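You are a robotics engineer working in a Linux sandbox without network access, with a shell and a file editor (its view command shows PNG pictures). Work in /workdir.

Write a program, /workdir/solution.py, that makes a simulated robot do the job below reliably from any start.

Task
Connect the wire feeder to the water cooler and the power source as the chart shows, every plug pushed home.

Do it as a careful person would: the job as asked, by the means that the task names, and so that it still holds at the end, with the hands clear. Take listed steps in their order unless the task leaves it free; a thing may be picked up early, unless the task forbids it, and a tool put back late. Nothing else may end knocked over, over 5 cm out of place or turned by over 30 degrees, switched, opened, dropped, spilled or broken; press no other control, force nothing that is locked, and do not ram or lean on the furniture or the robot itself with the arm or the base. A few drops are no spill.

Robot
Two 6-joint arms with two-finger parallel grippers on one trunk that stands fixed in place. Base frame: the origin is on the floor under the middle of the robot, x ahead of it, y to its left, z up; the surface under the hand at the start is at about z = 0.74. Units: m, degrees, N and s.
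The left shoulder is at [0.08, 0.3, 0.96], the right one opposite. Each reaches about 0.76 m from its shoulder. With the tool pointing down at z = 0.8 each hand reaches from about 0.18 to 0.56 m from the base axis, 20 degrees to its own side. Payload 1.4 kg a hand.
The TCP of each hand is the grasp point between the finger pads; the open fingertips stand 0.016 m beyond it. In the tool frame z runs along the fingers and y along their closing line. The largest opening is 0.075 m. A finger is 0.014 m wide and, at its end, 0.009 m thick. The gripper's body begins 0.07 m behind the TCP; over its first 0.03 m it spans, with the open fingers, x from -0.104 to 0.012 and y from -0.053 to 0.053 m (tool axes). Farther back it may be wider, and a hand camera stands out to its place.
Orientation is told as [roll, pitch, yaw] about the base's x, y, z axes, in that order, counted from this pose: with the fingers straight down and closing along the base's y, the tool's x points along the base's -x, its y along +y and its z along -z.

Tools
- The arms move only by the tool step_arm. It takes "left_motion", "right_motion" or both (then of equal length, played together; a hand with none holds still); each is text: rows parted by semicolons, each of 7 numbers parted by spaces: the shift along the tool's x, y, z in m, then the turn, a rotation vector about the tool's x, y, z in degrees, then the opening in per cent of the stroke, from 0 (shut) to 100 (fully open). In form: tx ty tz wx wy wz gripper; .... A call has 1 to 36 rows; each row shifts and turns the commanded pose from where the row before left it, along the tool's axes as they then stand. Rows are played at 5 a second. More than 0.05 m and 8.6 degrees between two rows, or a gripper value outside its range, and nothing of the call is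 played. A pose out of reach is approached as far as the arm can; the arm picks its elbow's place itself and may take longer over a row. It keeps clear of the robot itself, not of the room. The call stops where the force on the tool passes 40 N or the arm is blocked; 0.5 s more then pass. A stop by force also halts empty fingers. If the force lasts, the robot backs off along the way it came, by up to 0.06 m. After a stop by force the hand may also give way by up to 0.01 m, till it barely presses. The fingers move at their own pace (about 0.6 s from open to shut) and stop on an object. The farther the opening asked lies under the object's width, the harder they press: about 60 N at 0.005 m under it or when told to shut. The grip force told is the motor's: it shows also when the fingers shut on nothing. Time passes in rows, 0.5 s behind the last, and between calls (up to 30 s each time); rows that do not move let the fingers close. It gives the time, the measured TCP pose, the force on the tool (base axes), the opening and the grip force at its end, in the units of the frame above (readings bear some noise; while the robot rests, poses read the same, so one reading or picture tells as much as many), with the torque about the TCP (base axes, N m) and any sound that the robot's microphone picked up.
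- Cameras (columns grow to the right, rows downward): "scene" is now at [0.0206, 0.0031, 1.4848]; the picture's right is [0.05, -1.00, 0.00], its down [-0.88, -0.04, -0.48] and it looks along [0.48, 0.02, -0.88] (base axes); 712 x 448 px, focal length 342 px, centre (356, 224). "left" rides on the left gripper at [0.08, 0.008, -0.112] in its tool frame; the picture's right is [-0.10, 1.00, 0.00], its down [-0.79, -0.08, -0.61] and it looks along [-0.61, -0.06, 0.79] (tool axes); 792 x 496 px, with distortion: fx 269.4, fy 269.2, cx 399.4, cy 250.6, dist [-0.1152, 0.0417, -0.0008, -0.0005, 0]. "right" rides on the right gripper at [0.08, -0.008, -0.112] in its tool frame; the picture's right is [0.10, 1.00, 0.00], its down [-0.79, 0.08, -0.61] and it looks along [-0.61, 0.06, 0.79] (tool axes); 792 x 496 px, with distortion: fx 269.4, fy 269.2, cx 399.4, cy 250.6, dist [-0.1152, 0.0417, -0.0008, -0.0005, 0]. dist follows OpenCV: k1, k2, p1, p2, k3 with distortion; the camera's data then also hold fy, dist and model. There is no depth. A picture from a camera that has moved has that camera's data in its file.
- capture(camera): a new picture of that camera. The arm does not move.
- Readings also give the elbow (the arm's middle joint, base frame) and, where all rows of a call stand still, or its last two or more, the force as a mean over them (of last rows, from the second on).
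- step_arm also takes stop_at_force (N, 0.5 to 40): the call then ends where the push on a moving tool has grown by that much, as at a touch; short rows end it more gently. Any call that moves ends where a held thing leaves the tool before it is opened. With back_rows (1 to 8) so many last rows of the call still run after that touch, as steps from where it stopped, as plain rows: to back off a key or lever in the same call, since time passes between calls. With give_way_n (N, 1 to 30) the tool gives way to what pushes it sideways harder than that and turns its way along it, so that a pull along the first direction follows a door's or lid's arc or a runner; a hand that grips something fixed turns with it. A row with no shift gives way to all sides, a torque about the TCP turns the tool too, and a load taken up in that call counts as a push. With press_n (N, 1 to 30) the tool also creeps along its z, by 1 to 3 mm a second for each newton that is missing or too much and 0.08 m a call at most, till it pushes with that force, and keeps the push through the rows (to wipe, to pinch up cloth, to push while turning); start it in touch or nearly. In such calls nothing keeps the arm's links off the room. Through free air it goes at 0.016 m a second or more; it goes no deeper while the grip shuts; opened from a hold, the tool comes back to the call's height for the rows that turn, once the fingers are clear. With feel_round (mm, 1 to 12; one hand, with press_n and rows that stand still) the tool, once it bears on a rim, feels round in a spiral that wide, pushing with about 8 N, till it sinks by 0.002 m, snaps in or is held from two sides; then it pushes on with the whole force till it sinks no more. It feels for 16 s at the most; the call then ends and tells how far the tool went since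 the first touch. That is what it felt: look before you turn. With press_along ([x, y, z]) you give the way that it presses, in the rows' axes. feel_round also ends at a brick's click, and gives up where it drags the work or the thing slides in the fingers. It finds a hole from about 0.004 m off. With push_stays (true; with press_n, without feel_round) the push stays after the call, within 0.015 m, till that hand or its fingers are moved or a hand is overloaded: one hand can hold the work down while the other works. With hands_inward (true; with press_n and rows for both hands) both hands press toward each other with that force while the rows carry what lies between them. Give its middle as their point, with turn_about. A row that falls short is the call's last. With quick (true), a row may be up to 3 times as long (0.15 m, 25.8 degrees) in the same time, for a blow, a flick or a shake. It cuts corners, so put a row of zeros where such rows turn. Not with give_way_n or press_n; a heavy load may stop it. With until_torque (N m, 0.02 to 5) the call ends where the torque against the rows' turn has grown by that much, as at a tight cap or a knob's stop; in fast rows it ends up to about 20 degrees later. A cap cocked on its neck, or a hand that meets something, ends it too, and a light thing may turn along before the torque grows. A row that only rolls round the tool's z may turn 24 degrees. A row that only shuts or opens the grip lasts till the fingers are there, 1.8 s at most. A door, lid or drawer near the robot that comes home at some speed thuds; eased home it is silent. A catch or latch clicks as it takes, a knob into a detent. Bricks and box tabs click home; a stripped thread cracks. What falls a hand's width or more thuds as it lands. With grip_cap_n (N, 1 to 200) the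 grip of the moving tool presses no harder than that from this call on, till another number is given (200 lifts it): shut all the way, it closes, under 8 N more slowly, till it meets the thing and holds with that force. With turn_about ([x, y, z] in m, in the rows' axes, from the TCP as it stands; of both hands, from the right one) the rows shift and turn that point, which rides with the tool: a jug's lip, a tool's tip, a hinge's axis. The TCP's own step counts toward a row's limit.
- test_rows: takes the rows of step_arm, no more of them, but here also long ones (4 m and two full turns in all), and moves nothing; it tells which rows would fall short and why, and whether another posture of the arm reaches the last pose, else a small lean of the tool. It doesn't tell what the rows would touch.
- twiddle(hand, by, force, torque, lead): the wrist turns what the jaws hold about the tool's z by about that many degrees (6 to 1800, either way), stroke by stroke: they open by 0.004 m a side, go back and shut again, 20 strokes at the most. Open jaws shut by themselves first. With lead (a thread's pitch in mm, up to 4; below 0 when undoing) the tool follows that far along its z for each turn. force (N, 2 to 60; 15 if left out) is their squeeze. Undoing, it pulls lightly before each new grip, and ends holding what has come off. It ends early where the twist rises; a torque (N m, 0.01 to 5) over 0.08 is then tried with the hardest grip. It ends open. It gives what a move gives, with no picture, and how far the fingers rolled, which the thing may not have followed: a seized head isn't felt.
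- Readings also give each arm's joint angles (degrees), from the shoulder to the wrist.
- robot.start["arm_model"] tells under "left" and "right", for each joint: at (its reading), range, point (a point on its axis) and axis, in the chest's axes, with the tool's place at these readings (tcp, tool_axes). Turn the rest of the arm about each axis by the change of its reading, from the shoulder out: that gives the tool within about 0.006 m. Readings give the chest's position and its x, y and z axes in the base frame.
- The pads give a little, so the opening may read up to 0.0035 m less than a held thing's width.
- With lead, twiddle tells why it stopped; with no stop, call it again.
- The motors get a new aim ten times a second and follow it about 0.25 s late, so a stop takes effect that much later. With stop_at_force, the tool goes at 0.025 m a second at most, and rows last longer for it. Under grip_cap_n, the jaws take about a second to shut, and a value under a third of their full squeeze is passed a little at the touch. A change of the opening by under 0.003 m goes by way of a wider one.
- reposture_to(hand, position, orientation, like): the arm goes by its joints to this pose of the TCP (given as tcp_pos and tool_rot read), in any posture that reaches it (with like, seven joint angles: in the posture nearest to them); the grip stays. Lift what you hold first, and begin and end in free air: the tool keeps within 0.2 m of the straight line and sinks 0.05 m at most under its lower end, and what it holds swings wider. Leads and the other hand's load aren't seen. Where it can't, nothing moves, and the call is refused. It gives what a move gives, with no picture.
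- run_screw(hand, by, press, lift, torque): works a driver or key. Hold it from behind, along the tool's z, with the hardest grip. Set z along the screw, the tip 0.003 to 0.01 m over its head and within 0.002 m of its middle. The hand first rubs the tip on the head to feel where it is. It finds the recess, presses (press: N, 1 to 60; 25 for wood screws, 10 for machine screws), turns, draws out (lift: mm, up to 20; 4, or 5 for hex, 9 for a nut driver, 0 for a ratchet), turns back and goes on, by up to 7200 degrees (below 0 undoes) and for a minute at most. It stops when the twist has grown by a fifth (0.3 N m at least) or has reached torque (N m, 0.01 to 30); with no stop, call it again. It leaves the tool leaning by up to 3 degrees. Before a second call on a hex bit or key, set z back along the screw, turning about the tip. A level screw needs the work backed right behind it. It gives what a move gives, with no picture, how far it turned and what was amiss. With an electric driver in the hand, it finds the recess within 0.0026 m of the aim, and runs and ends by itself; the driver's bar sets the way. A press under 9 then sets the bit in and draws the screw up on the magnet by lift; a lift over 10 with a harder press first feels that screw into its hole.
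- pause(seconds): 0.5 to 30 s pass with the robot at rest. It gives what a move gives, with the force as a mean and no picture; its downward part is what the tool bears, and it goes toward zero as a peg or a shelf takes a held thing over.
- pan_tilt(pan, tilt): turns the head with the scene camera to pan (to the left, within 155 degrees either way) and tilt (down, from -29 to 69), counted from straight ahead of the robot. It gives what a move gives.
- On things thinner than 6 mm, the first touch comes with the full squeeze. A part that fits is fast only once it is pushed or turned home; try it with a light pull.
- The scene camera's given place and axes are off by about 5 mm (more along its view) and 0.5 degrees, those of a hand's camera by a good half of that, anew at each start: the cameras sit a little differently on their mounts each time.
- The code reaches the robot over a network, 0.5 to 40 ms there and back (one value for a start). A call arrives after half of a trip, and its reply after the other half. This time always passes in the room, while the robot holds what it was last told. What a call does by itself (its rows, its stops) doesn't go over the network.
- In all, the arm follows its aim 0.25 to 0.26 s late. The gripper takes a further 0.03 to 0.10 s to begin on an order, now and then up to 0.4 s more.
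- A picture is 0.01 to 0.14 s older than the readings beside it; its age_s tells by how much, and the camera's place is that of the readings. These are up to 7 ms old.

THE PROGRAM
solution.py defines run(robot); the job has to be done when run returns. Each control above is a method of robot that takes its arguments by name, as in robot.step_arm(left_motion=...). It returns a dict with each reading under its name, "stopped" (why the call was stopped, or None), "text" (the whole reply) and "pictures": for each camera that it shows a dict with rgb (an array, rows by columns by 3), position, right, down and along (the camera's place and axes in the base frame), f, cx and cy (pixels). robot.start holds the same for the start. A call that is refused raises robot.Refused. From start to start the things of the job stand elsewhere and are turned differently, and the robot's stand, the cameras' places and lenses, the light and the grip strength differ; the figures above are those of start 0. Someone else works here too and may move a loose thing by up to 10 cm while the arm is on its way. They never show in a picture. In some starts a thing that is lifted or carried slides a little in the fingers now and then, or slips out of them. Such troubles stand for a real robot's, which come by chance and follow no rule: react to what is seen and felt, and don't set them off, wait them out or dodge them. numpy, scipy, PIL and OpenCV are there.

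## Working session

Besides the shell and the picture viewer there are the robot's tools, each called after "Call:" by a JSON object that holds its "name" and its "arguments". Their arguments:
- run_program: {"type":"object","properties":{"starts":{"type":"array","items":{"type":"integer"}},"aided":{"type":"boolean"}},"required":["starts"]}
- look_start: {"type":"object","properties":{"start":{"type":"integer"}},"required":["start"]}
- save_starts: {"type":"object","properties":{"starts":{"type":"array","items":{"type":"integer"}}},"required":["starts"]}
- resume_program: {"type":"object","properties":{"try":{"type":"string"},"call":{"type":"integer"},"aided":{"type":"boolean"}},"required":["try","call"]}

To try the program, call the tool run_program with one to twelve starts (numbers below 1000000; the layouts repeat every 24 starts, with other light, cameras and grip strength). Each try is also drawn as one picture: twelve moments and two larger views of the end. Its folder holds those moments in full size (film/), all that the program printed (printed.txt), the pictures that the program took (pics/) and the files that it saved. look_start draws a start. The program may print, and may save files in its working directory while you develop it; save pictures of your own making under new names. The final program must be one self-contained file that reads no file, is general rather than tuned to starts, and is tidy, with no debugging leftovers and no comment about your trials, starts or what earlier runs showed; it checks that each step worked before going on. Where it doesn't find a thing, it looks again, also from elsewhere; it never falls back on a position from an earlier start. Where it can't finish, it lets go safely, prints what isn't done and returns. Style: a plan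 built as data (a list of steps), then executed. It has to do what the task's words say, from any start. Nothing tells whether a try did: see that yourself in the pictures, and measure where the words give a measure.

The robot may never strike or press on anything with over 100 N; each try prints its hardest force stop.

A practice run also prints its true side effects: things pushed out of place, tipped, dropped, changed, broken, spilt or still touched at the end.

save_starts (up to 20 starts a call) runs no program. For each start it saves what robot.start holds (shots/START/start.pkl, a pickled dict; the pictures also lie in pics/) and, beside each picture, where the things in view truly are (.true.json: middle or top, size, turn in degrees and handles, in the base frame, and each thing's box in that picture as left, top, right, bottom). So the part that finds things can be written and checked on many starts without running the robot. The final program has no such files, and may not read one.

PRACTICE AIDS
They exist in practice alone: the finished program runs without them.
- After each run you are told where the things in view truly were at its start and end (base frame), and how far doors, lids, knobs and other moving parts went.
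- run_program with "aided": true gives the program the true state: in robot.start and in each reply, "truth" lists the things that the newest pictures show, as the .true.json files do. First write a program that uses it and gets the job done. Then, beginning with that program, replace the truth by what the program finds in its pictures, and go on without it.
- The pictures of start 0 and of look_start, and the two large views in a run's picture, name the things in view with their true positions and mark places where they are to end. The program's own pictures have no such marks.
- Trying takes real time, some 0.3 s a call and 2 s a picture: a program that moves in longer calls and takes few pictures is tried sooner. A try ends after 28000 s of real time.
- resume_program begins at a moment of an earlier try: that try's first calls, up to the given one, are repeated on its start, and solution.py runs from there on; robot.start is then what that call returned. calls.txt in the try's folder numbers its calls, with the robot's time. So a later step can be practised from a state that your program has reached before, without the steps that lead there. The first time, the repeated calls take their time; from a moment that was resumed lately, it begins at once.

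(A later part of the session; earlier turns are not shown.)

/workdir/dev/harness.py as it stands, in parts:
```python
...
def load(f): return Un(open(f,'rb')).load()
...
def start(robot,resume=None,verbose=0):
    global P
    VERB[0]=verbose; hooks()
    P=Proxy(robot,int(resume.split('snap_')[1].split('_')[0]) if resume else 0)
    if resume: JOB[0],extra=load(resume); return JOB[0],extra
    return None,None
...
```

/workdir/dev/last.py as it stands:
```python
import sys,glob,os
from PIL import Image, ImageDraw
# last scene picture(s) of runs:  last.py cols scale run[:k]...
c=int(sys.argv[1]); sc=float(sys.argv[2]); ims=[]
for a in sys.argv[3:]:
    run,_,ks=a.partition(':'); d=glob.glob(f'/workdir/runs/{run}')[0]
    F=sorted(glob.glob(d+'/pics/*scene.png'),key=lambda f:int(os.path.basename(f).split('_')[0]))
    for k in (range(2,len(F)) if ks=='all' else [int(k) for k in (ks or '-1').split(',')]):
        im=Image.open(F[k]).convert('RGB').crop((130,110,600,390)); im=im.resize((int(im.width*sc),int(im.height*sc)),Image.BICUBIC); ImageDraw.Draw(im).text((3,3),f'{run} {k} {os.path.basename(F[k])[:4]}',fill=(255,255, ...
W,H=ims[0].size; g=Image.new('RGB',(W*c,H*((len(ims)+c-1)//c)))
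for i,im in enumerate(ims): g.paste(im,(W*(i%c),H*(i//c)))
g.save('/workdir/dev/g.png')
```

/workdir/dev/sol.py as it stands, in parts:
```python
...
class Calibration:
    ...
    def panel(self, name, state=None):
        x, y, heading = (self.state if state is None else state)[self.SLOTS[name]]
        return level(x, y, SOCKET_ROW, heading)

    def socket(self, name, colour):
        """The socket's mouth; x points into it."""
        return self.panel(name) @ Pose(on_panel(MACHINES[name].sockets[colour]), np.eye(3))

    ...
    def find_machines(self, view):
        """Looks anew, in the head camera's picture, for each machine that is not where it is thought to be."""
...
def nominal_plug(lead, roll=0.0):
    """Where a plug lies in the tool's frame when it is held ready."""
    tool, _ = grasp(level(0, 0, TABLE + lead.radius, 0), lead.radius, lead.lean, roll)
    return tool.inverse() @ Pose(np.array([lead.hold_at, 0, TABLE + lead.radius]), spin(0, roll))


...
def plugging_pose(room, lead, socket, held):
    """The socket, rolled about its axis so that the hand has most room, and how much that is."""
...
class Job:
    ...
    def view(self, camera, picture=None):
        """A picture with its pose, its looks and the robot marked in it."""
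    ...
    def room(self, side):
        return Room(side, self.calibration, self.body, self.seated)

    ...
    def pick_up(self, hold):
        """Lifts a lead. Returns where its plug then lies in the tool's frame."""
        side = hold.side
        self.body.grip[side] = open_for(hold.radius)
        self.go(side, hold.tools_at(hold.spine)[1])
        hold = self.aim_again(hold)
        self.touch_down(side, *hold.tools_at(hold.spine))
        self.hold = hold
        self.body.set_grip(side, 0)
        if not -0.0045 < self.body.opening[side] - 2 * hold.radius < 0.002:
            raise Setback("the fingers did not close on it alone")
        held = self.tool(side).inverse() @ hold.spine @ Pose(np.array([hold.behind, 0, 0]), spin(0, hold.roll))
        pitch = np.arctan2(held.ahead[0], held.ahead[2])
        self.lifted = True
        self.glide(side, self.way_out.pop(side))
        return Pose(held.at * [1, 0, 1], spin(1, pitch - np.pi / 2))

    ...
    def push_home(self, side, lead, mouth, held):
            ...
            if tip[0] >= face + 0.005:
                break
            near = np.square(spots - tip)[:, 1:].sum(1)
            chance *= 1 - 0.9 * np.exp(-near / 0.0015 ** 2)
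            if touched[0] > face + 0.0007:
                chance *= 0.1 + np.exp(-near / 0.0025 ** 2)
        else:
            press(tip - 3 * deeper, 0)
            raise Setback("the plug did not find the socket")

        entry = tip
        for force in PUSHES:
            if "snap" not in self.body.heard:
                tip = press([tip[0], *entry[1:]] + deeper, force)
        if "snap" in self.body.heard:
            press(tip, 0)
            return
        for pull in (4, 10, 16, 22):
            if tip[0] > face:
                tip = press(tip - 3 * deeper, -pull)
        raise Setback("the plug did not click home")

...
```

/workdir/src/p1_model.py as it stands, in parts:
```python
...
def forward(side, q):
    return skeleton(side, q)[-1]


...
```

View /workdir/dev/g.png

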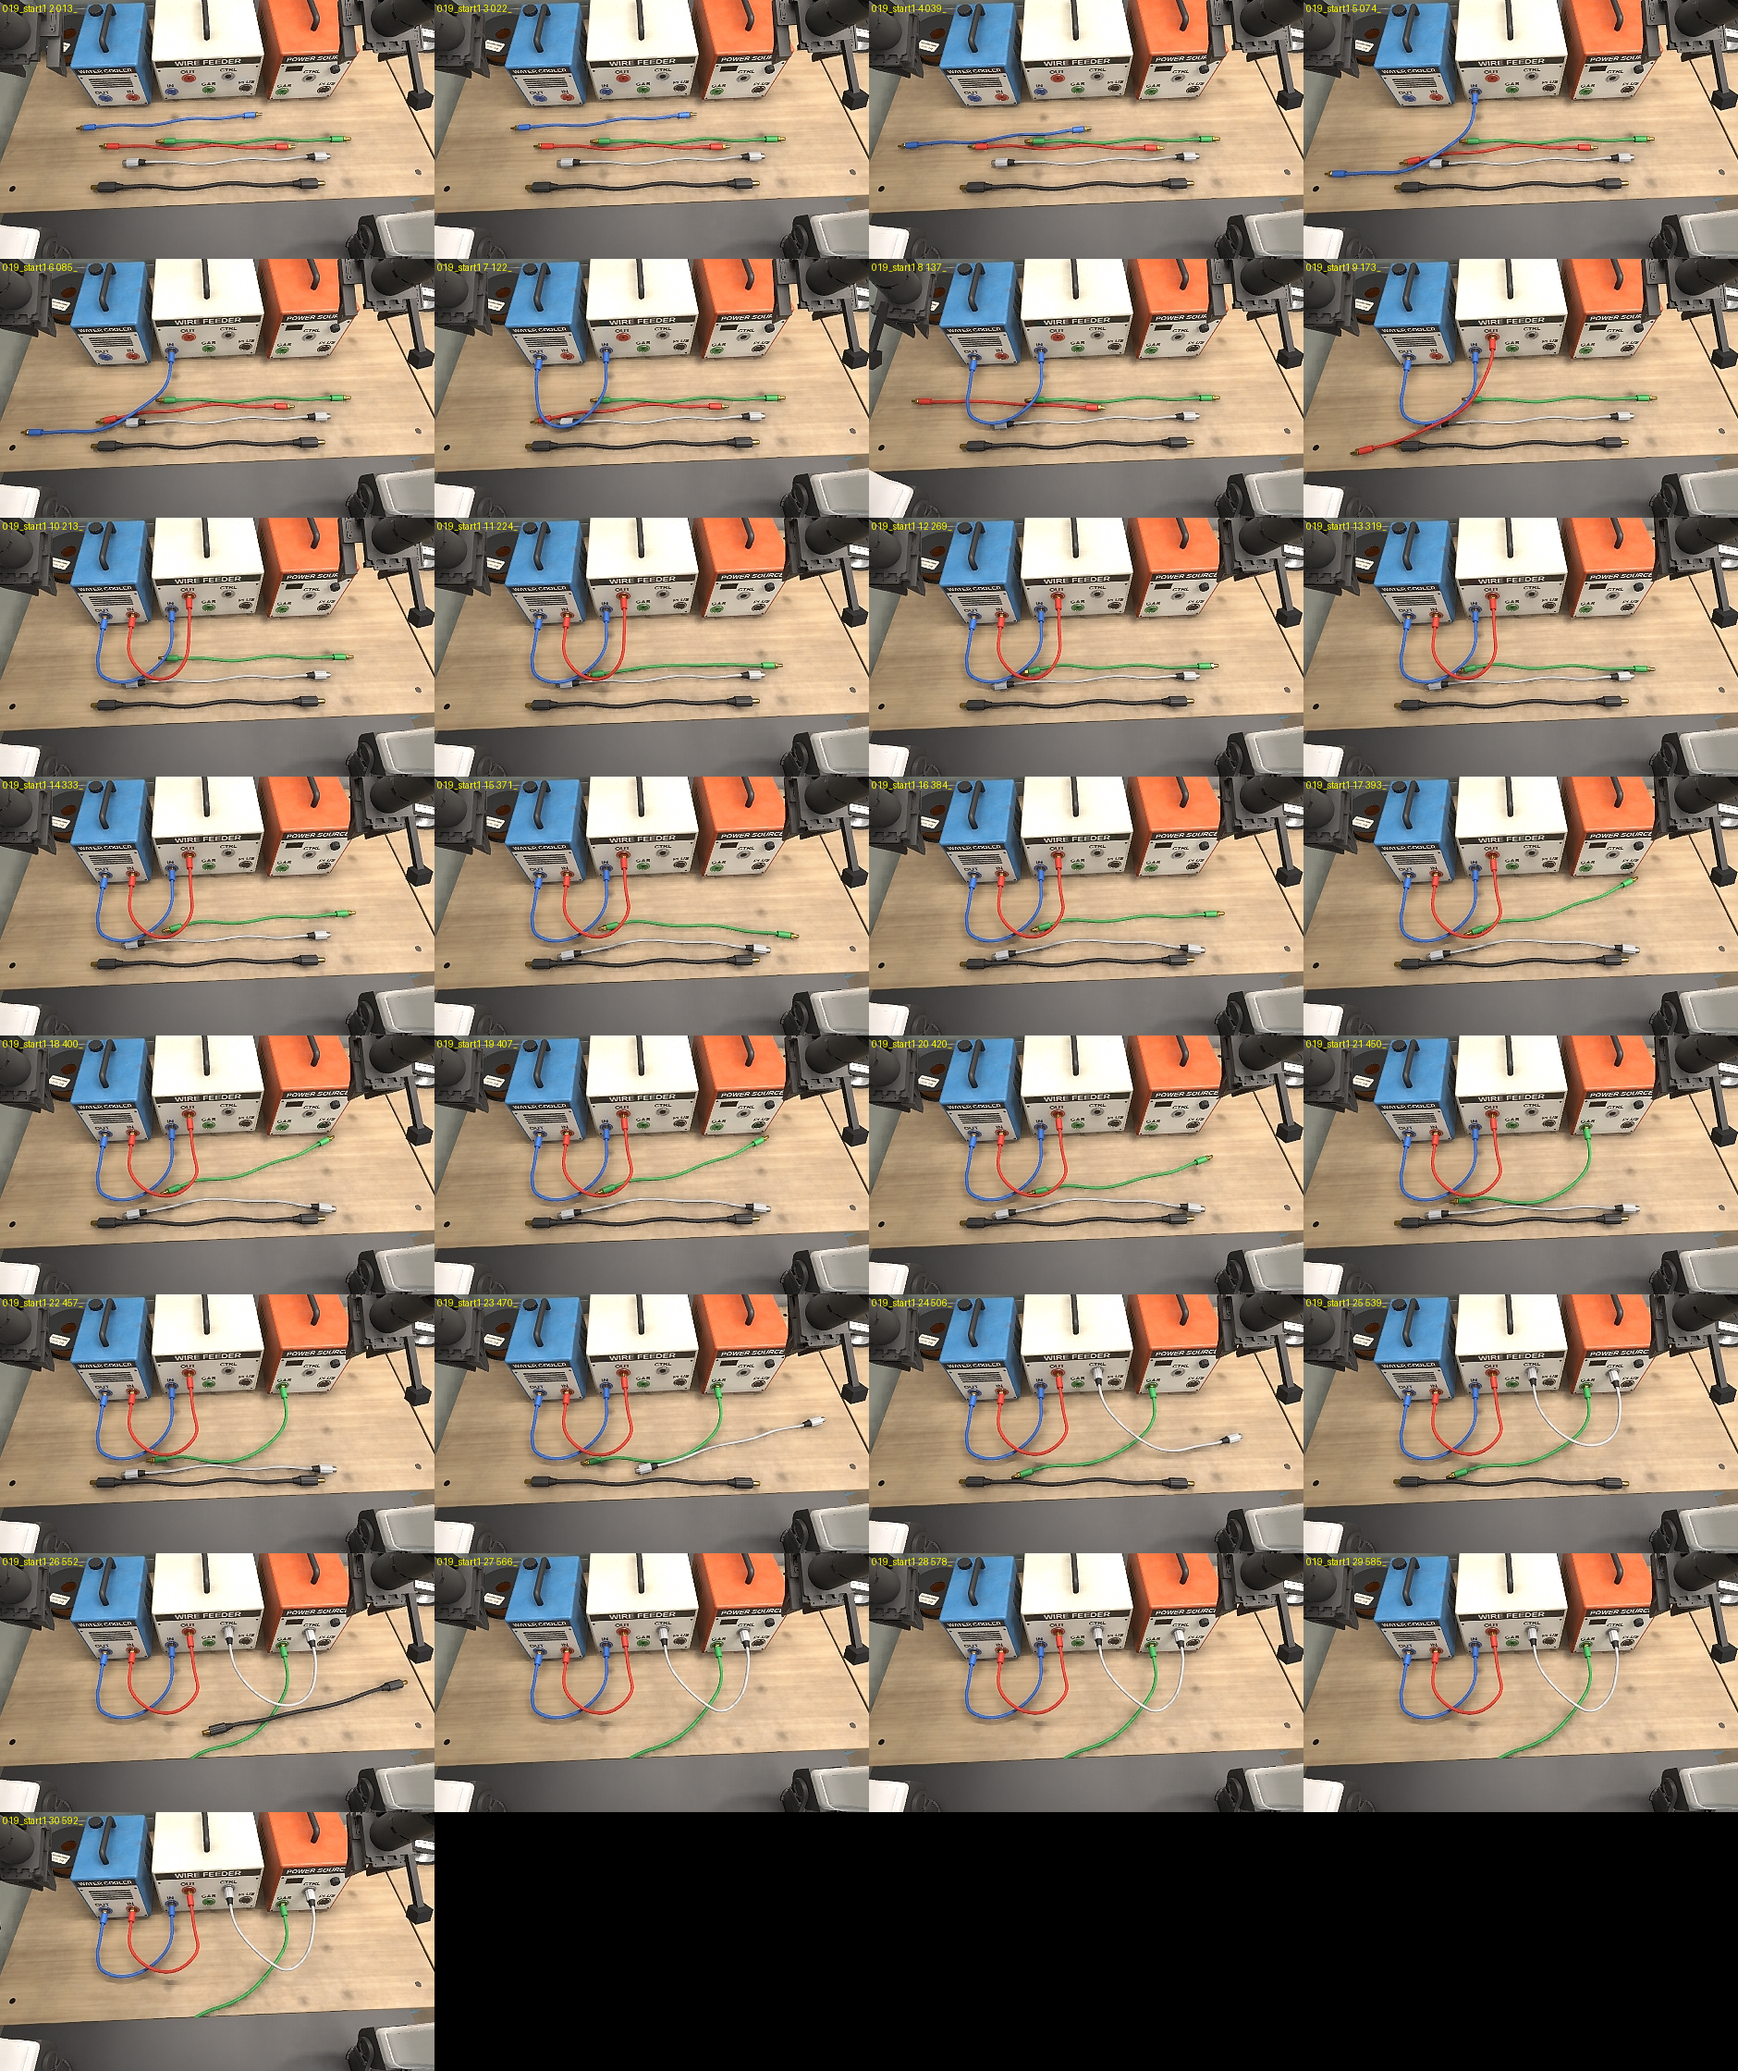

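```bash
cd /workdir; for s in 3 5 7 22; do python3 dev/sm.py "019_start$s" | sed 's/!! its end is not in view and in reach;/NV/g; s/the plug did not find the socket/NOFIND/g; s/the plug did not click home/NOCLICK/g; s/the fingers did not close on it alone/NOCLOSE/g'; done
```

```text
##### 019_start3
blue/f 22s: [10] L 12/+26@-80 >10/+45@-90 s92 0.73 blind [23] L 6/+5@-87 r22 0.46 push31 roll-40 ok x19
blue/c 90s: [54] L 11/+50@89 0.62 high6 push62 roll-45 ok x13
red/f 130s: [79] L 16/+9@-92 >13/+25@-90 s236 0.00 [92] L 14/-5@-95 0.76 high9 push100 !! NOFIND; x31 [139] L 14/-5@-93 0.72 high7 push147 ok x13
red/c 253s: [164] L 11/+40@68 0.73 push172 ok x15
green/f 292s: [191] L 3/+44@-72 >13/-21@-90 s248 l20 r15 0.00 !! the left arm has no clear way; [204] L 0/+41@-82 >13/-24@-90 s188 l40 0.58 !! the left arm has no clear way; [217] L 5/+52@-47 >7/+34@-107 s224 l-20 0.00 [230] L 6/+56@64 r15 0.61 !! the left arm has no clear way; [243] L 6/+56@66 r15 0.64 push251 roll5 ok x17
green/p 474s: [272] R 21/+6@-37 >15/-13@75 s128 0.00 high11 !! NOCLOSE; [281] R 20/+3@-32 >13/-12@90 s152 0.00 high6 !! NOCLOSE; [290] R 20/+14@53 >13/-19@-60 s92 0.00 high5 [303] R 23/-30@-75 0.83 !! the right arm  row 6 (right hand):  43 N ; [310] R 23/-30@-76 0.80 !! the right arm  row 6 (right hand):  48 N ; [317] R 22/-33@-77 >13/-40@-90 s28 0.77 high6 [330] R 22/-23@54 >13/-25@90 s140 0.87 high6
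grey/f 620s: [343] R 16/+6@83 >18/-33@-30 s158 0.00 high6 !! NOCLOSE; [352] R 18/+4@83 >16/-38@-30 s110 0.00 high4 !! the right arm  row 17 (right hand): the held thi; [362] R 3/-24@58 >11/-24@58 s170 l20 r-15 0.00 [375] L 4/-7@-122 >14/-10@-122 s170 l-20 r15 0.00 !! it is not where it was seen; [379] L 6/-10@-117 >15/-13@-117 s206 r15 0.00 [392] R 12/+2@65 r7 0.67 high8 push400 ok x21
grey/p 773s: [425] R 23/-42@-95 r-7 0.27 high13 !! the right arm  row 3 (right hand): the held thin; [434] R 23/-36@-92 >13/-38@-90 s86 0.00 !! the right arm  row 5 (right hand):  50 N ; [441] R 24/-36@-92 >13/-38@-90 s86 0.00 !! NOCLOSE; [450] R 21/-18@53 >13/-24@75 s266 0.00 high4 [463] R 23/-39@-93 r7 0.69 !! the right arm  row 5 (right hand):  40 N ; [470] R 23/-39@-92 r-7 0.68 push478 roll-5 ok x22
black/f 913s: [504] R 28/-41@-94 >17/-49@-90 s34 r-30 0.33 [517] R 21/+2@99 0.81 push525 roll45 ok x19
black/p 985s:
##### 019_start5
blue/f 22s: [10] L 9/+35@94 >13/+49@90 s28 l20 r-15 0.57 [23] L 3/+3@-73 r30 0.59 !! the left arm  row 5 (left hand):  45 N ; [30] L 3/+3@-72 r30 0.50 !! the left arm  row 5 (left hand):  48 N ; [37] R 3/+5@103 >12/+9@103 s80 r-30 0.49 high5 [50] L 2/+52@65 >13/+51@90 s28 l40 0.56 [63] L 13/+4@-89 0.53 push71 ok x17
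blue/c 172s: [92] L 22/+45@89 0.57 push100 ok x15
red/f 213s: [119] L 18/+33@93 >13/+46@75 s28 0.76 [132] L 18/-1@-91 0.72 !! NOCLOSE; [141] L 17/-3@-91 0.66 high8 push149 !! the left arm  row 7 (left hand):  40 N ; x18 [176] L 24/+38@103 >13/+46@90 s28 0.75 !! the left arm  row 1 (left hand):  40 N ; [185] L 16/-8@-83 0.71 high7 push193 !! NOFIND; x25 THUD, THUD NV NV
red/c 413s: NV NV NV NV NV NV NV
green/f 539s: [289] R 11/-30@-98 >13/-36@-90 s28 l-20 0.69 [302] L 6/+6@-104 >11/+5@-104 s92 r15 0.31 [315] R 8/-28@118 >13/-24@90 s116 l-20 0.68 [328] R 11/+14@89 0.71 high8 push336 !! NOFIND; x31 !! the right arm fell short; [372] R 11/+8@72 0.47 high6 !! NOCLOSE; [381] R 9/+11@78 0.75 high15 !! NOCLOSE; [390] R 12/+12@92 0.77 blind high8 push398 POP !! NOFIND; x23
green/p 758s: [429] L 13/-8@-97 >10/-0@-91 s248 r15 0.81 [442] L 11/-2@-84 >12/+2@-106 s260 r15 0.66 [455] R 13/-25@84 >11/-28@99 s28 0.64 [468] R 12/-26@-81 0.55 push476 roll10 ok !! the right arm  row 4 (right hand):  40 N ; x19 POP [504] R 11/-26@-77 0.56 push512 roll10 ok x15
grey/f 922s:
##### 019_start7
blue/f 23s: [10] L 6/-2@-81 r15 0.42 push18 !! NOFIND; x43 [69] L 22/+42@106 >13/+51@90 s28 l20 0.53 [82] L 5/+11@-64 >10/+16@-64 s104 l40 r15 0.54 [95] L 9/+11@-73 r7 0.42 push103 roll-45 ok x15
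blue/c 183s: [122] L 26/+44@99 0.49 push130 roll-50 ok x13
red/f 222s: [147] L 16/+26@87 >13/+44@90 s44 0.35 !! the left arm  row 2 (left hand): the held thing ; [156] L 16/+23@91 >13/+41@90 s80 0.37 !! the left arm fell short; !! the left arm fell short; [167] L 14/-15@-85 0.67 push175 ok x15
red/c 304s: [194] L 28/+36@99 0.72 push202 ok x17
green/f 349s: [223] R 4/-40@-81 >13/-40@-90 s28 l-20 0.73 [236] R 12/+6@93 >14/+4@93 s80 l20 0.00 high12 !! NOCLOSE; [245] L 10/+0@-97 >12/+5@-97 s164 l-20 0.00 [258] L 17/+9@-82 >14/+2@-82 s92 0.00 high8 !! NOCLOSE; [267] R 16/+8@98 >14/+11@68 s140 l20 0.00 high10 [280] L 17/+6@-77 >15/+9@-107 s152 0.00 blind high6 !! NOCLOSE; [289] R 17/+5@93 >12/+3@93 s128 l20 0.00
green/p 514s: [302] L 12/-33@-95 r22 0.69 high4 push310 roll-45 !! NOFIND; x27 [346] R 12/-33@-88 0.72 push354 roll-45 ok x16
grey/f 612s: [374] R 22/+7@77 r-7 0.55 push382 !! NOCLICK; x36 [426] R 20/+7@84 r7 0.60 push434 ok x28
grey/p 738s: [466] R 24/-20@98 >13/-27@90 s170 0.00 [479] R 12/-37@-67 >18/-30@-90 s86 l-20 0.00 !! NOCLOSE; [488] R 11/-39@-65 r7 0.61 push496 roll-5 ok x22
black/f 829s: [522] R 15/-43@-79 >15/-53@-90 s34 0.84 [535] R 27/-5@111 0.66 push543 roll10 !! NOFIND; x26 THUD, THUD, THUD [580] R 31/+9@85 r7 0.45 !! NOCLOSE; NV
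##### 019_start22
blue/f 24s: [10] L 14/+35@105 >15/+48@90 s36 l20 r-15 0.39 [23] L 12/+2@-96 r7 0.54 blind high8 push31 roll5 !! NOCLICK; x36 [75] L 27/+45@117 >15/+48@90 s36 l20 0.51 [88] L 12/+2@-93 r7 0.41 blind high10 push96 roll5 !! the left arm  row 3 (left hand): the held thing ; x2 [103] L 10/+4@-70 0.42 push111 roll10 ok x14
blue/c 210s: [129] L 31/+41@100 >15/+45@90 s80 l20 r15 0.00 !! NOCLOSE; [138] L 30/+38@115 >18/+41@90 s116 r15 0.00 [151] L 17/+45@76 0.47 push159 roll-50 ok x14
red/f 296s: [177] L 24/+14@-52 >15/+43@-75 s80 0.37 !! the left arm  row 5 (left hand):  52 N ; [184] L 26/+18@-55 >15/+48@-75 s28 l-20 0.47 !! the left arm  row 2 (left hand):  40 N ; [193] L 14/-25@-85 0.58 push201 !! NOFIND; x45 [254] L 13/-25@-73 0.64 push262 ok x17
red/c 449s: [283] R 11/+5@10 >10/+4@92 s140 l40 0.25 !! the right arm  row 3 (right hand):  51 N ; !! the right arm  row 3 (right hand):  54 N ; [294] L 14/+2@15 >13/+1@75 s164 l20 0.27 POP [307] L 7/-3@-155 >13/+5@-120 s140 l-20 0.50 high6 [320] L 10/+5@-130 >9/+4@-114 s140 0.34 !! it is not where it was seen; [324] L 8/+9@-102 >9/+6@-68 s92 r15 0.33 blind !! the left arm  row 7 (left hand):  42 N ; [331] R 9/+8@92 >9/+6@127 s104 l20 r-15 0.38 high8 !! NOCLOSE; [340] L 6/+13@44 r-30 0.40 !! the left arm  row 6 (left hand):  52 N ;
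green/f 604s: [347] R 18/-29@-78 >13/-38@-90 s28 0.66 [360] R 22/+8@109 0.78 THUD, THUD push368 roll5 ok x17
green/p 674s: [389] R 26/-2@5 >13/-18@90 s80 l-20 0.00 [402] R 19/-36@-82 r-22 0.74 !! the right arm  row 1 (right hand): the held thin; [412] L 22/-36@-89 r-15 0.66 push420 ok x15
grey/f 764s: NV NV NV NV
```

```bash
cd /workdir; sed -n '/^\[19[0-9] /,/^\[33[0-9] /p' runs/019_start1/log.txt | cut -c1-700
```

```text
[190 297s]    | stopped in row 6 (right hand): the held thing left the tool; the commanded pose is now the measured one
[190 297s] !! The green lead at the feeder: the right arm stopped: stopped in row 6 (right hand): the held thing left the tool; the commanded pose is now the measured one
[193 301s] hold R 18/+12@94 s53 l47 r0 m6 match 0.44 T(1 1.8 0.0) tilt 90
[195 308s] aimed [-0.   0.8] 0.5 T(1 0.8 0.0) tilt 90
[198 313s] shut 0.016 F [-1.6 -1.7  4.2] tool err [ 2.3 -5.   3.5] [ 1.  -0.6 -1.3]
[201 319s] push roll 5 held [-2.3  0.  -3.9] T(1 0.2 -1.3) tilt 91
[227 341s] !! The green lead at the feeder: the plug did not find the socket
[227 341s]    tips (-12.6 8.9 2.2 2N)(-12.8 7.1 0.6 1N)(-13.0 7.9 0.5 -1N)(-7.0 5.5 1.0 1N)(-4.5 4.7 -0.2 3N)(-1.5 4.3 -2.1 5N)(-0.9 4.1 -4.4 4N)(-1.0 -1.5 -4.8 0N)(-1.1 -1.5 0.0 -0N)(-1.5 0.3 1.0 2N)(-2.4 1.0 -0.1 4N)(-2.6 0.2 2.1 -1N)(-3.1 -0.6 0.7 2N)(-2.7 -0.2 -1.2 -2N)(-3.1 2.5 0.0 3N)(-2.3 -2.0 2.7 -1N)(-0.5 -2.0 4.1 5N)(-0.4 -2.3 4.4 7N)(-3.4 -2.9 2.9 1N)(-3.8 -1.1 3.5 -1N)(-3.9 -1.7 2.7 0N)(-4.0 0.3 2.6 3N)(-4.0 -0.1 3.4 1N)(-3.4 -3.4 2.4 -0N)(-4.5 -1.2 4.0 -0N)(-15.0 -1.2 3.5 -1N)
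[235 355s] hold R 17/+12@103 s53 l47 r0 m8 match 0.65 T(1 -0.2 0.0) tilt 90
[237 362s] aimed [0.  0.8] -2.2 T(1 0.0 0.0) tilt 90
[240 367s] shut 0.016 F [-0.8 -1.7  5.7] tool err [2.6 1.  1.4] [-0.2 -0.6  0.2]
[243 373s] push roll 0 held [-2.6  0.  -1.9] T(2 0.4 -0.9) tilt 93
[274 404s] !! The green lead at the feeder: the plug did not click home
[274 404s]    tips (-13.0 7.8 3.8 2N)(-12.4 8.2 1.4 1N)(-13.0 7.3 0.5 -2N)(-7.6 6.6 -1.1 3N)(-4.7 6.3 -4.0 4N)(-3.0 6.3 -4.9 4N)(-2.9 -0.5 -3.7 -0N)(-3.3 -1.1 -1.5 -0N)(-4.4 -0.2 -0.1 -1N)(-5.4 0.1 1.5 -0N)(-6.2 1.5 1.4 1N)(-5.9 -0.8 2.0 -2N)(-5.9 0.1 0.2 2N)(-5.8 2.2 -0.6 2N)(-5.3 -1.8 -0.5 -1N)(-1.7 -0.4 3.0 3N)(-1.6 -0.2 3.0 6N)(-5.6 0.3 2.2 -2N)(-5.8 -1.3 2.2 -0N)(-6.5 0.2 2.1 1N)(-7.6 1.5 3.5 0N)(-7.1 -0.8 3.1 -2N)(-7.1 -2.3 1.7 -0N)(-6.8 -0.6 3.7 2N)(-2.9 -0.1 7.3 2N)(-1.6 -0.1 8.4 5N)(-0.7 0.1 9.0 9N)(0.2 0.0 9.3 14N)(1.3 -0.1 9.8 17N)(2.4 -0.2 10.1 24N)(-17.5 -2.3 0.0 -1N)
[282 420s] hold R 20/-35@-96 MOVE 15/-38@-90 s28 l0 r0 m-17 match 0.63 T(1 2.0 0.0) tilt 90
[284 428s] aimed [-0.   1.7] 0.4 
[287 434s] shut 0.0163 F [0.7 0.  0.4] tool err [-1.9  0.7 -0.8] [0.2 0.2 0.1]
[295 444s] hold R 16/+9@108 s53 l47 r0 m8 match 0.44 T(-0 1.1 0.0) tilt 90
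[297 451s] aimed [0.2 2.7] -3.3 T(-0 -0.2 0.0) tilt 90
[300 457s] shut 0.0159 F [1.5 0.  6. ] tool err [ 4.3 -7.3  2.7] [ 1.2 -1.  -1.8]
[303 463s] push roll 0 held [-4.3  0.  -3.3] T(-2 1.2 -0.3) tilt 96
[323 486s] !! The green lead at the feeder: the plug did not click home
[323 486s]    tips (-10.9 10.7 5.1 4N)(-11.7 7.7 1.0 1N)(-12.8 8.2 0.5 -2N)(-7.1 5.5 -0.8 4N)(-5.4 5.0 -2.4 4N)(-5.9 -2.4 -2.4 -0N)(-6.2 -2.0 -1.8 1N)(-7.7 0.0 -1.0 3N)(-8.7 -0.6 0.8 -0N)(-9.6 0.5 1.0 2N)(-10.8 1.3 1.2 -0N)(-10.4 -0.3 2.2 -1N)(-10.2 1.2 0.6 2N)(-9.2 -1.5 1.2 -2N)(-5.5 -1.3 4.0 3N)(2.5 -2.4 10.6 4N)(4.7 -2.4 7.9 15N)(5.7 -2.7 6.9 19N)(6.6 -2.4 6.8 22N)(-13.9 -3.5 -5.1 -0N)
[331 501s] hold R 22/-38@-104 MOVE 15/-38@-90 s28 l0 r0 m-17 match 0.70 T(-0 2.3 0.0) tilt 90
```

```bash
cd /workdir; python3 dev/last.py 4 1.0 '019_start2:-9,-8,-7,-6,-5,-4,-3,-2' '019_start3:-3,-2,-1' '019_start10:-1'; cat dev/lay.py; python3 dev/lay.py 2>&1 | cut -c1-220
```

```text
import sys; sys.path.insert(0,'/workdir/dev')
from e1 import *
for n in range(24):
    st=true_state(n); T={}
    for cam in('scene','left','right'):
        for t in truth(n,cam): T[(t['name'],tuple(np.round(t.get('centre',[0]),2)))]=t
    import pickle
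    class R: pass
    r=R(); r.start=pickle.load(open(f'/workdir/shots/{n}/start.pkl','rb')); job=Job(r); C=job.calibration; C.find_machines(job.view('scene',r.start['pictures']['scene']))
    F=C.panel('feeder'); I=F.inverse(); s=f'{n:2d} F {F.at[0]:.2f} {F.at[1]:+.2f} {F.heading/DEG:+3.0f} |'
    for m in('cooler','power'):
        p=I@C.panel(m); s+=f' {-p.at[0]*100:+2.0f} {p.at[1]*100:+3.0f} {p.heading/DEG:+3.0f} |'
    for c in('blue','green','red','grey','black'):
        ps=sorted([I.points([k[1]])[0] for k in T if k[0]==c+' plug'],key=lambda p:-p[1]); s+=' '+c[:2]+' '+' '.join(f'{-p[0]*100:.0f}/{p[1]*100:+.0f}' for p in ps)
    print(s)
 0 F 0.50 +0.05  +1 | +6 +25  -2 | +5 -28 -17 | bl 12/+35 13/-15 gr 16/+8 19/-42 re 14/+39 20/-10 gr 26/+7 26/-43 bl 32/+23 34/-30
 1 F 0.51 -0.03  +1 | +1 +27  -1 | +2 -28  -0 | bl 8/+38 7/-11 gr 14/+15 16/-35 re 14/+30 18/-19 gr 21/+23 21/-27 bl 26/+29 28/-23
 2 F 0.48 -0.12  -0 | +0 +25  +2 | -1 -30 -12 | bl 1/+41 3/-8 gr 12/+10 12/-40 re 11/+37 16/-13 gr 18/+13 18/-38 bl 20/+26 24/-26
 3 F 0.46 -0.01  +2 | -3 +26  -2 | -4 -26 -21 | bl 13/+31 2/-17 gr 16/+48 6/-1 re 4/+23 21/-24 gr 16/+25 13/-25 bl 23/+14 24/-38
 4 F 0.54 -0.06  +1 | -0 +27  -1 | +1 -27 -11 | bl 11/+37 2/-12 gr 4/+11 9/-38 re 17/+31 10/-19 gr 20/+8 17/-42 bl 24/+18 26/-34
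 5 F 0.48 -0.07  -0 | +0 +25  -1 | -1 -26 -17 | bl 8/+35 5/-14 gr 2/+19 10/-30 re 17/+33 16/-16 gr 19/+10 15/-40 bl 23/+20 23/-33
 6 F 0.52 +0.08  +3 | +4 +26  -3 | +6 -26  -8 | bl 4/+42 5/-8 gr 6/+9 16/-41 re 24/+34 17/-16 gr 2/+9 25/-34 bl 28/+20 29/-33
 7 F 0.54 +0.04  -3 | -1 +26  -1 | -0 -28  +5 | bl 13/+45 5/-4 gr 12/+9 3/-41 re 17/+28 13/-21 gr 20/+10 18/-41 bl 26/+19 23/-34
 8 F 0.53 +0.01  +0 | -2 +25  +3 | -4 -28  -7 | bl 4/+36 4/-13 gr 21/+20 5/-27 re 11/+29 13/-21 gr 8/+10 22/-39 bl 25/+29 22/-23
 9 F 0.48 -0.02  +3 | -1 +26  -3 | +0 -27 -17 | bl 8/+49 5/-2 gr 11/+10 13/-40 re 17/+35 14/-14 gr 18/+16 19/-34 bl 23/+16 25/-36
10 F 0.53 -0.07  -1 | -2 +27  +1 | -3 -28  -3 | bl 2/+7 11/-42 gr 11/+15 3/-34 re 14/+31 26/-16 gr 19/+23 13/-27 bl 24/+14 23/-38
11 F 0.54 -0.07  +3 | -1 +26  -4 | +2 -26  -6 | bl -3/+44 4/-5 gr 1/+20 10/-28 re 14/+28 6/-21 gr 18/+16 21/-34 bl 25/+17 26/-35
12 F 0.45 +0.36 +45 | -1 +25  +1 | -1 -28  -8 | bl 14/+42 3/-7 gr 2/+5 7/-44 re 15/+27 7/-21 gr 21/+13 24/-38 bl 20/-25
13 F 0.53 +0.03  -4 | +3 +25  +6 | +2 -28  -1 | bl 9/+41 6/-9 gr 11/+13 13/-37 re 18/+32 15/-18 gr 22/+13 18/-37 bl 26/+28 24/-24
14 F 0.45 +0.03  +1 | -0 +26  -1 | +0 -28  +1 | bl 4/+29 7/-21 gr 4/+4 7/-46 re 16/+34 14/-15 gr 20/+14 24/-36 bl 18/+25 15/-27
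15 F 0.53 -0.07  -0 | -2 +26  -1 | +1 -28  +4 | bl 15/+48 1/-0 gr 9/+13 8/-37 re 3/+21 8/-28 gr 19/+21 13/-29 bl 25/+14 22/-38
16 F 0.54 -0.07  +3 | -2 +26  -2 | -1 -27  -3 | bl 3/+31 9/-19 gr 12/+15 11/-34 re 17/+48 16/-1 gr 16/+14 21/-36 bl 26/+30 27/-22
17 F 0.49 -0.02  -2 | +2 +25  +6 | -6 -28 -13 | bl 4/+47 6/-2 gr 12/+16 2/-33 re 12/+40 17/-9 gr 21/+15 18/-35 bl 27/+19 24/-33
18 F 0.50 -0.06  +0 | +0 +26  -0 | +1 -29  -6 | bl -3/+44 9/-4 gr 13/+16 10/-34 re 14/+29 14/-20 gr 23/+18 18/-31 bl 25/+28 26/-24
19 F 0.51 +0.09  +1 | +3 +25  -1 | +1 -28  -2 | bl -4/+48 7/+0 gr 15/+11 12/-39 re 17/+32 15/-17 gr 23/+18 19/-33 bl 24/+28 28/-24
20 F 0.48 -0.07  +1 | +0 +24  +1 | -0 -27 -13 | bl -3/+47 2/-3 gr 10/+16 7/-34 re 13/+32 13/-17 gr 20/+22 16/-28 bl 25/+26 24/-26
21 F 0.54 -0.06  -1 | +2 +25  +1 | -2 -27  +2 | bl 9/+35 3/-15 gr 4/+7 6/-42 re 14/+42 13/-7 gr 22/+11 16/-39 bl 24/+28 23/-24
22 F 0.48 +0.04  -5 | +6 +25  +2 | -0 -29  +1 | bl 16/+37 6/-13 gr 12/+7 11/-41 re 20/+21 15/-28 gr 14/+8 29/-40 bl 36/+25 2/-14
23 F 0.54 -0.10  -4 | +3 +25  +4 | -11 -34  -9 | bl 1/+45 6/-4 gr 11/+9 6/-40 re 15/+41 17/-8 gr 22/+17 17/-33 bl 24/+29 23/-24
```

View /workdir/dev/g.png

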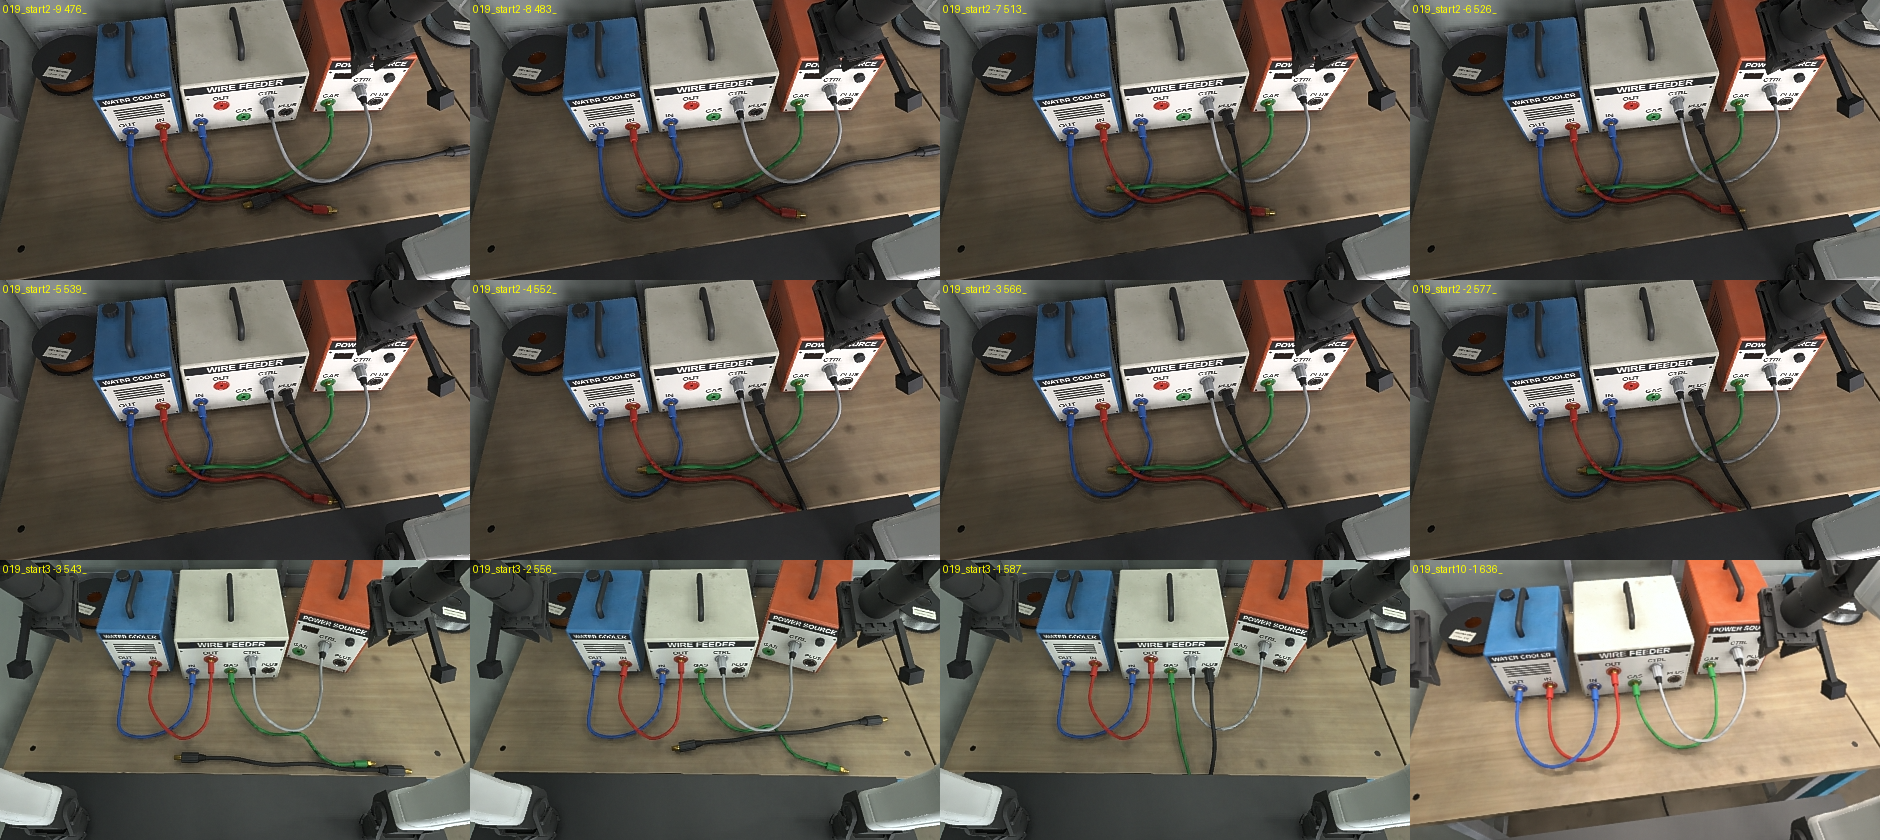

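```bash
cd /workdir; cat dev/pl.py; cat > dev/reach.py <<'E'
import sys; sys.path.insert(0,'/workdir/dev')
from e1 import *
import pickle
for n in range(24):
    class R: pass
    r=R(); r.start=pickle.load(open(f'/workdir/shots/{n}/start.pkl','rb')); job=Job(r); C=job.calibration; C.find_machines(job.view('scene',r.start['pictures']['scene']))
    for s in SIDES: job.body.read[s]=forward(s,PARKED+np.array([-70*SIDES[s],0,0,0,0,0])*DEG)
    F=C.panel('feeder'); s=f'{n:2d} F {F.at[0]:.2f} {F.at[1]:+.2f} {F.heading/DEG:+3.0f} |'
    for side,c,m in [('left','black','feeder'),('left','grey','feeder'),('left','green','feeder'),('right','red','feeder'),('right','blue','feeder'),('right','black','feeder'),('right','black','power'),('right','grey','power'),('right','green','power'),('left','blue','cooler'),('left','red','cooler')]:
        mouth,gap=plugging_pose(job.room(side),LEADS[c],C.socket(m,c),nominal_plug(LEADS[c]))
        s+=f' {side[0].upper()}{c[:4]}/{m[0]} {max(gap*1e3,-9):2.0f} {np.arcsin(mouth.axes[2,1])/DEG:+3.0f}'
    print(s)
E
python3 dev/reach.py
```

```text
"""offline: first hold for every lead in every saved layout"""
import sys; sys.path.insert(0,'/workdir/dev')
from e1 import *
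import harness as H, pickle, time
class R:
    Refused=Exception
for n in map(int,sys.argv[1:]):
    r=R(); r.start=pickle.load(open(f'/workdir/shots/{n}/start.pkl','rb')); job=Job(r); H.JOB[0]=job; job.arms=list(SIDES)
    v=job.look('scene',r.start['pictures']['scene']); b=Bench(v,job.calibration); job.benches=lambda:[b]
    for s in SIDES: job.body.read[s]=forward(s,PARKED)
    out=[]
    for c in CHART:
        job.lay_outs=0; t=time.time()
        try: h=job.choose_hold(c,'feeder'); out.append(c[:3]+' '+H.hs(h).split(' m')[0])
        except Setback as e: out.append(c[:3]+' '+str(e))
    print(n,' | '.join(out),f'{time.time()-t:.1f}s')
 0 F 0.50 +0.05  +1 | Lblac/f 10  +0 Lgrey/f 17  +0 Lgree/f  9  +0 Rred/f 18  +0 Rblue/f  9  +5 Rblac/f 10  +0 Rblac/p 10 -45 Rgrey/p  8  -5 Rgree/p  9  +0 Lblue/c 17 -50 Lred/c 17 +50
 1 F 0.51 -0.03  +1 | Lblac/f 10  +0 Lgrey/f 17  +0 Lgree/f  9  +0 Rred/f 18  +0 Rblue/f  9  +0 Rblac/f 10  +0 Rblac/p 18 +50 Rgrey/p  8  -5 Rgree/p 16 -45 Lblue/c 17 -50 Lred/c 17 +50
 2 F 0.48 -0.12  -0 | Lblac/f 10 -20 Lgrey/f 17  -5 Lgree/f  9  +0 Rred/f 18  +0 Rblue/f  9  +0 Rblac/f 10  +0 Rblac/p 18 +50 Rgrey/p  8  -5 Rgree/p  9  +0 Lblue/c 17 -50 Lred/c  9  +0
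 3 F 0.46 -0.01  +2 | Lblac/f 10  +0 Lgrey/f 17  +0 Lgree/f  9  +0 Rred/f 18  +0 Rblue/f  9  +0 Rblac/f 10  +0 Rblac/p 18 +50 Rgrey/p  8  -5 Rgree/p  8 +50 Lblue/c 17 -50 Lred/c  9  +0
 4 F 0.54 -0.06  +1 | Lblac/f 10 -10 Lgrey/f 17  +0 Lgree/f  9  +0 Rred/f 18  +0 Rblue/f  9  +0 Rblac/f 10  +0 Rblac/p 18 +50 Rgrey/p  8  -5 Rgree/p  9  +0 Lblue/c 17 -50 Lred/c  9  +0
 5 F 0.48 -0.07  -0 | Lblac/f 10  +0 Lgrey/f 17  +0 Lgree/f  9  +0 Rred/f 18  +0 Rblue/f  9  +0 Rblac/f 10  +0 Rblac/p 18 +50 Rgrey/p  8  -5 Rgree/p  9 +10 Lblue/c 17 -50 Lred/c 15 +50
 6 F 0.52 +0.08  +3 | Lblac/f 10 -10 Lgrey/f 17  +0 Lgree/f  9  +0 Rred/f 18  +0 Rblue/f  9 +10 Rblac/f 10 -10 Rblac/p 18 +50 Rgrey/p  8  -5 Rgree/p 16 -45 Lblue/c 17 -50 Lred/c 17 +50
 7 F 0.54 +0.04  -3 | Lblac/f 10  +0 Lgrey/f 17  +0 Lgree/f  9  +0 Rred/f 18  +0 Rblue/f  9  +5 Rblac/f 10  +0 Rblac/p 18 +50 Rgrey/p  8  -5 Rgree/p 16 -45 Lblue/c 17 -50 Lred/c  9  +0
 8 F 0.53 +0.01  +0 | Lblac/f 10  +0 Lgrey/f 17  +0 Lgree/f  9  +0 Rred/f 18  +0 Rblue/f  9  +0 Rblac/f 10  +0 Rblac/p 18 +50 Rgrey/p  8  -5 Rgree/p  9  +0 Lblue/c 17 -50 Lred/c  9  +0
 9 F 0.48 -0.02  +3 | Lblac/f 10  +0 Lgrey/f 17  +0 Lgree/f  9  +0 Rred/f 18  +0 Rblue/f  9  +0 Rblac/f 10  +0 Rblac/p 18 +50 Rgrey/p  8  -5 Rgree/p  8  +0 Lblue/c 17 -50 Lred/c  9  +0
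10 F 0.53 -0.07  -1 | Lblac/f 10 -10 Lgrey/f 17  +0 Lgree/f  9  +0 Rred/f 18  +0 Rblue/f  9  +0 Rblac/f 10  +0 Rblac/p 18 +50 Rgrey/p  8  -5 Rgree/p  9  +0 Lblue/c 17 -50 Lred/c  9  +0
11 F 0.54 -0.07  +3 | Lblac/f 10 -15 Lgrey/f 17  -5 Lgree/f  9  +0 Rred/f 18  +0 Rblue/f  9  +0 Rblac/f 10  +0 Rblac/p 18 +50 Rgrey/p  8  -5 Rgree/p  9  +0 Lblue/c 17 -50 Lred/c  9  +0
12 F 0.45 +0.36 +45 | Lblac/f 10  +0 Lgrey/f 17  +0 Lgree/f  9  +0 Rred/f -9  +0 Rblue/f -9  +0 Rblac/f -9  +0 Rblac/p -9  +0 Rgrey/p -9  +0 Rgree/p -9  +0 Lblue/c -9 -50 Lred/c -9 +50
13 F 0.53 +0.03  -4 | Lblac/f 10  +0 Lgrey/f 17  +0 Lgree/f  9  +0 Rred/f 18  +0 Rblue/f  9  +5 Rblac/f 10  +0 Rblac/p 18 +50 Rgrey/p  8  -5 Rgree/p 16 -45 Lblue/c 17 -50 Lred/c 17 +50
14 F 0.45 +0.03  +1 | Lblac/f 10  +0 Lgrey/f 17  +0 Lgree/f  9  +0 Rred/f 18  +0 Rblue/f  9  +0 Rblac/f 10  +0 Rblac/p 18 +50 Rgrey/p  8  -5 Rgree/p 15 -45 Lblue/c 17 -50 Lred/c  9  +0
15 F 0.53 -0.07  -0 | Lblac/f 10 -10 Lgrey/f 17  +0 Lgree/f  9  +0 Rred/f 18  +0 Rblue/f  9  +0 Rblac/f 10  +0 Rblac/p 18 +50 Rgrey/p  8  -5 Rgree/p 16 -45 Lblue/c 17 -50 Lred/c  9  +0
16 F 0.54 -0.07  +3 | Lblac/f 10 -15 Lgrey/f 17  -5 Lgree/f  9  +0 Rred/f 18  +0 Rblue/f  9  +0 Rblac/f 10  +0 Rblac/p 18 +50 Rgrey/p  8  -5 Rgree/p  9  +0 Lblue/c 17 -50 Lred/c  9  +0
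17 F 0.49 -0.02  -2 | Lblac/f 10  +0 Lgrey/f 17  +0 Lgree/f  9  +0 Rred/f 18  +0 Rblue/f  9  +0 Rblac/f 10  +0 Rblac/p 18 +50 Rgrey/p  8  -5 Rgree/p  9 +10 Lblue/c 17 -50 Lred/c  9  +0
18 F 0.50 -0.06  +0 | Lblac/f 10  -5 Lgrey/f 17  +0 Lgree/f  9  +0 Rred/f 18  +0 Rblue/f  9  +0 Rblac/f 10  +0 Rblac/p 18 +50 Rgrey/p  8  -5 Rgree/p  9  +0 Lblue/c 17 -50 Lred/c  9  +0
19 F 0.51 +0.09  +1 | Lblac/f 10  +0 Lgrey/f 17  +0 Lgree/f  9  +0 Rred/f 18  +0 Rblue/f  9 +10 Rblac/f 10  +0 Rblac/p 18 +50 Rgrey/p  8  -5 Rgree/p 14 -45 Lblue/c 17 -50 Lred/c 17 +50
20 F 0.48 -0.07  +1 | Lblac/f 10  +0 Lgrey/f 17  +0 Lgree/f  9  +0 Rred/f 18  +0 Rblue/f  9  +0 Rblac/f 10  +0 Rblac/p 18 +50 Rgrey/p  8  -5 Rgree/p  9  +5 Lblue/c 17 -50 Lred/c  9  +0
21 F 0.54 -0.06  -1 | Lblac/f 10  -5 Lgrey/f 17  +0 Lgree/f  9  +0 Rred/f 18  +0 Rblue/f  9  +5 Rblac/f 10  +0 Rblac/p 18 +50 Rgrey/p  8  -5 Rgree/p  9  +0 Lblue/c 17 -50 Lred/c 17 +50
22 F 0.48 +0.04  -5 | Lblac/f 10  +0 Lgrey/f 17  +0 Lgree/f  9  +0 Rred/f 18  +0 Rblue/f  9  +5 Rblac/f 10  +0 Rblac/p 18 +50 Rgrey/p  8  -5 Rgree/p  9  +0 Lblue/c 17 -50 Lred/c 17 +50
23 F 0.54 -0.10  -4 | Lblac/f 10 -20 Lgrey/f 17  -5 Lgree/f  9  +0 Rred/f 18  +0 Rblue/f  9  +5 Rblac/f 10  +0 Rblac/p 18 +50 Rgrey/p  8  -5 Rgree/p  9  +0 Lblue/c 17 -50 Lred/c 17 +50
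```

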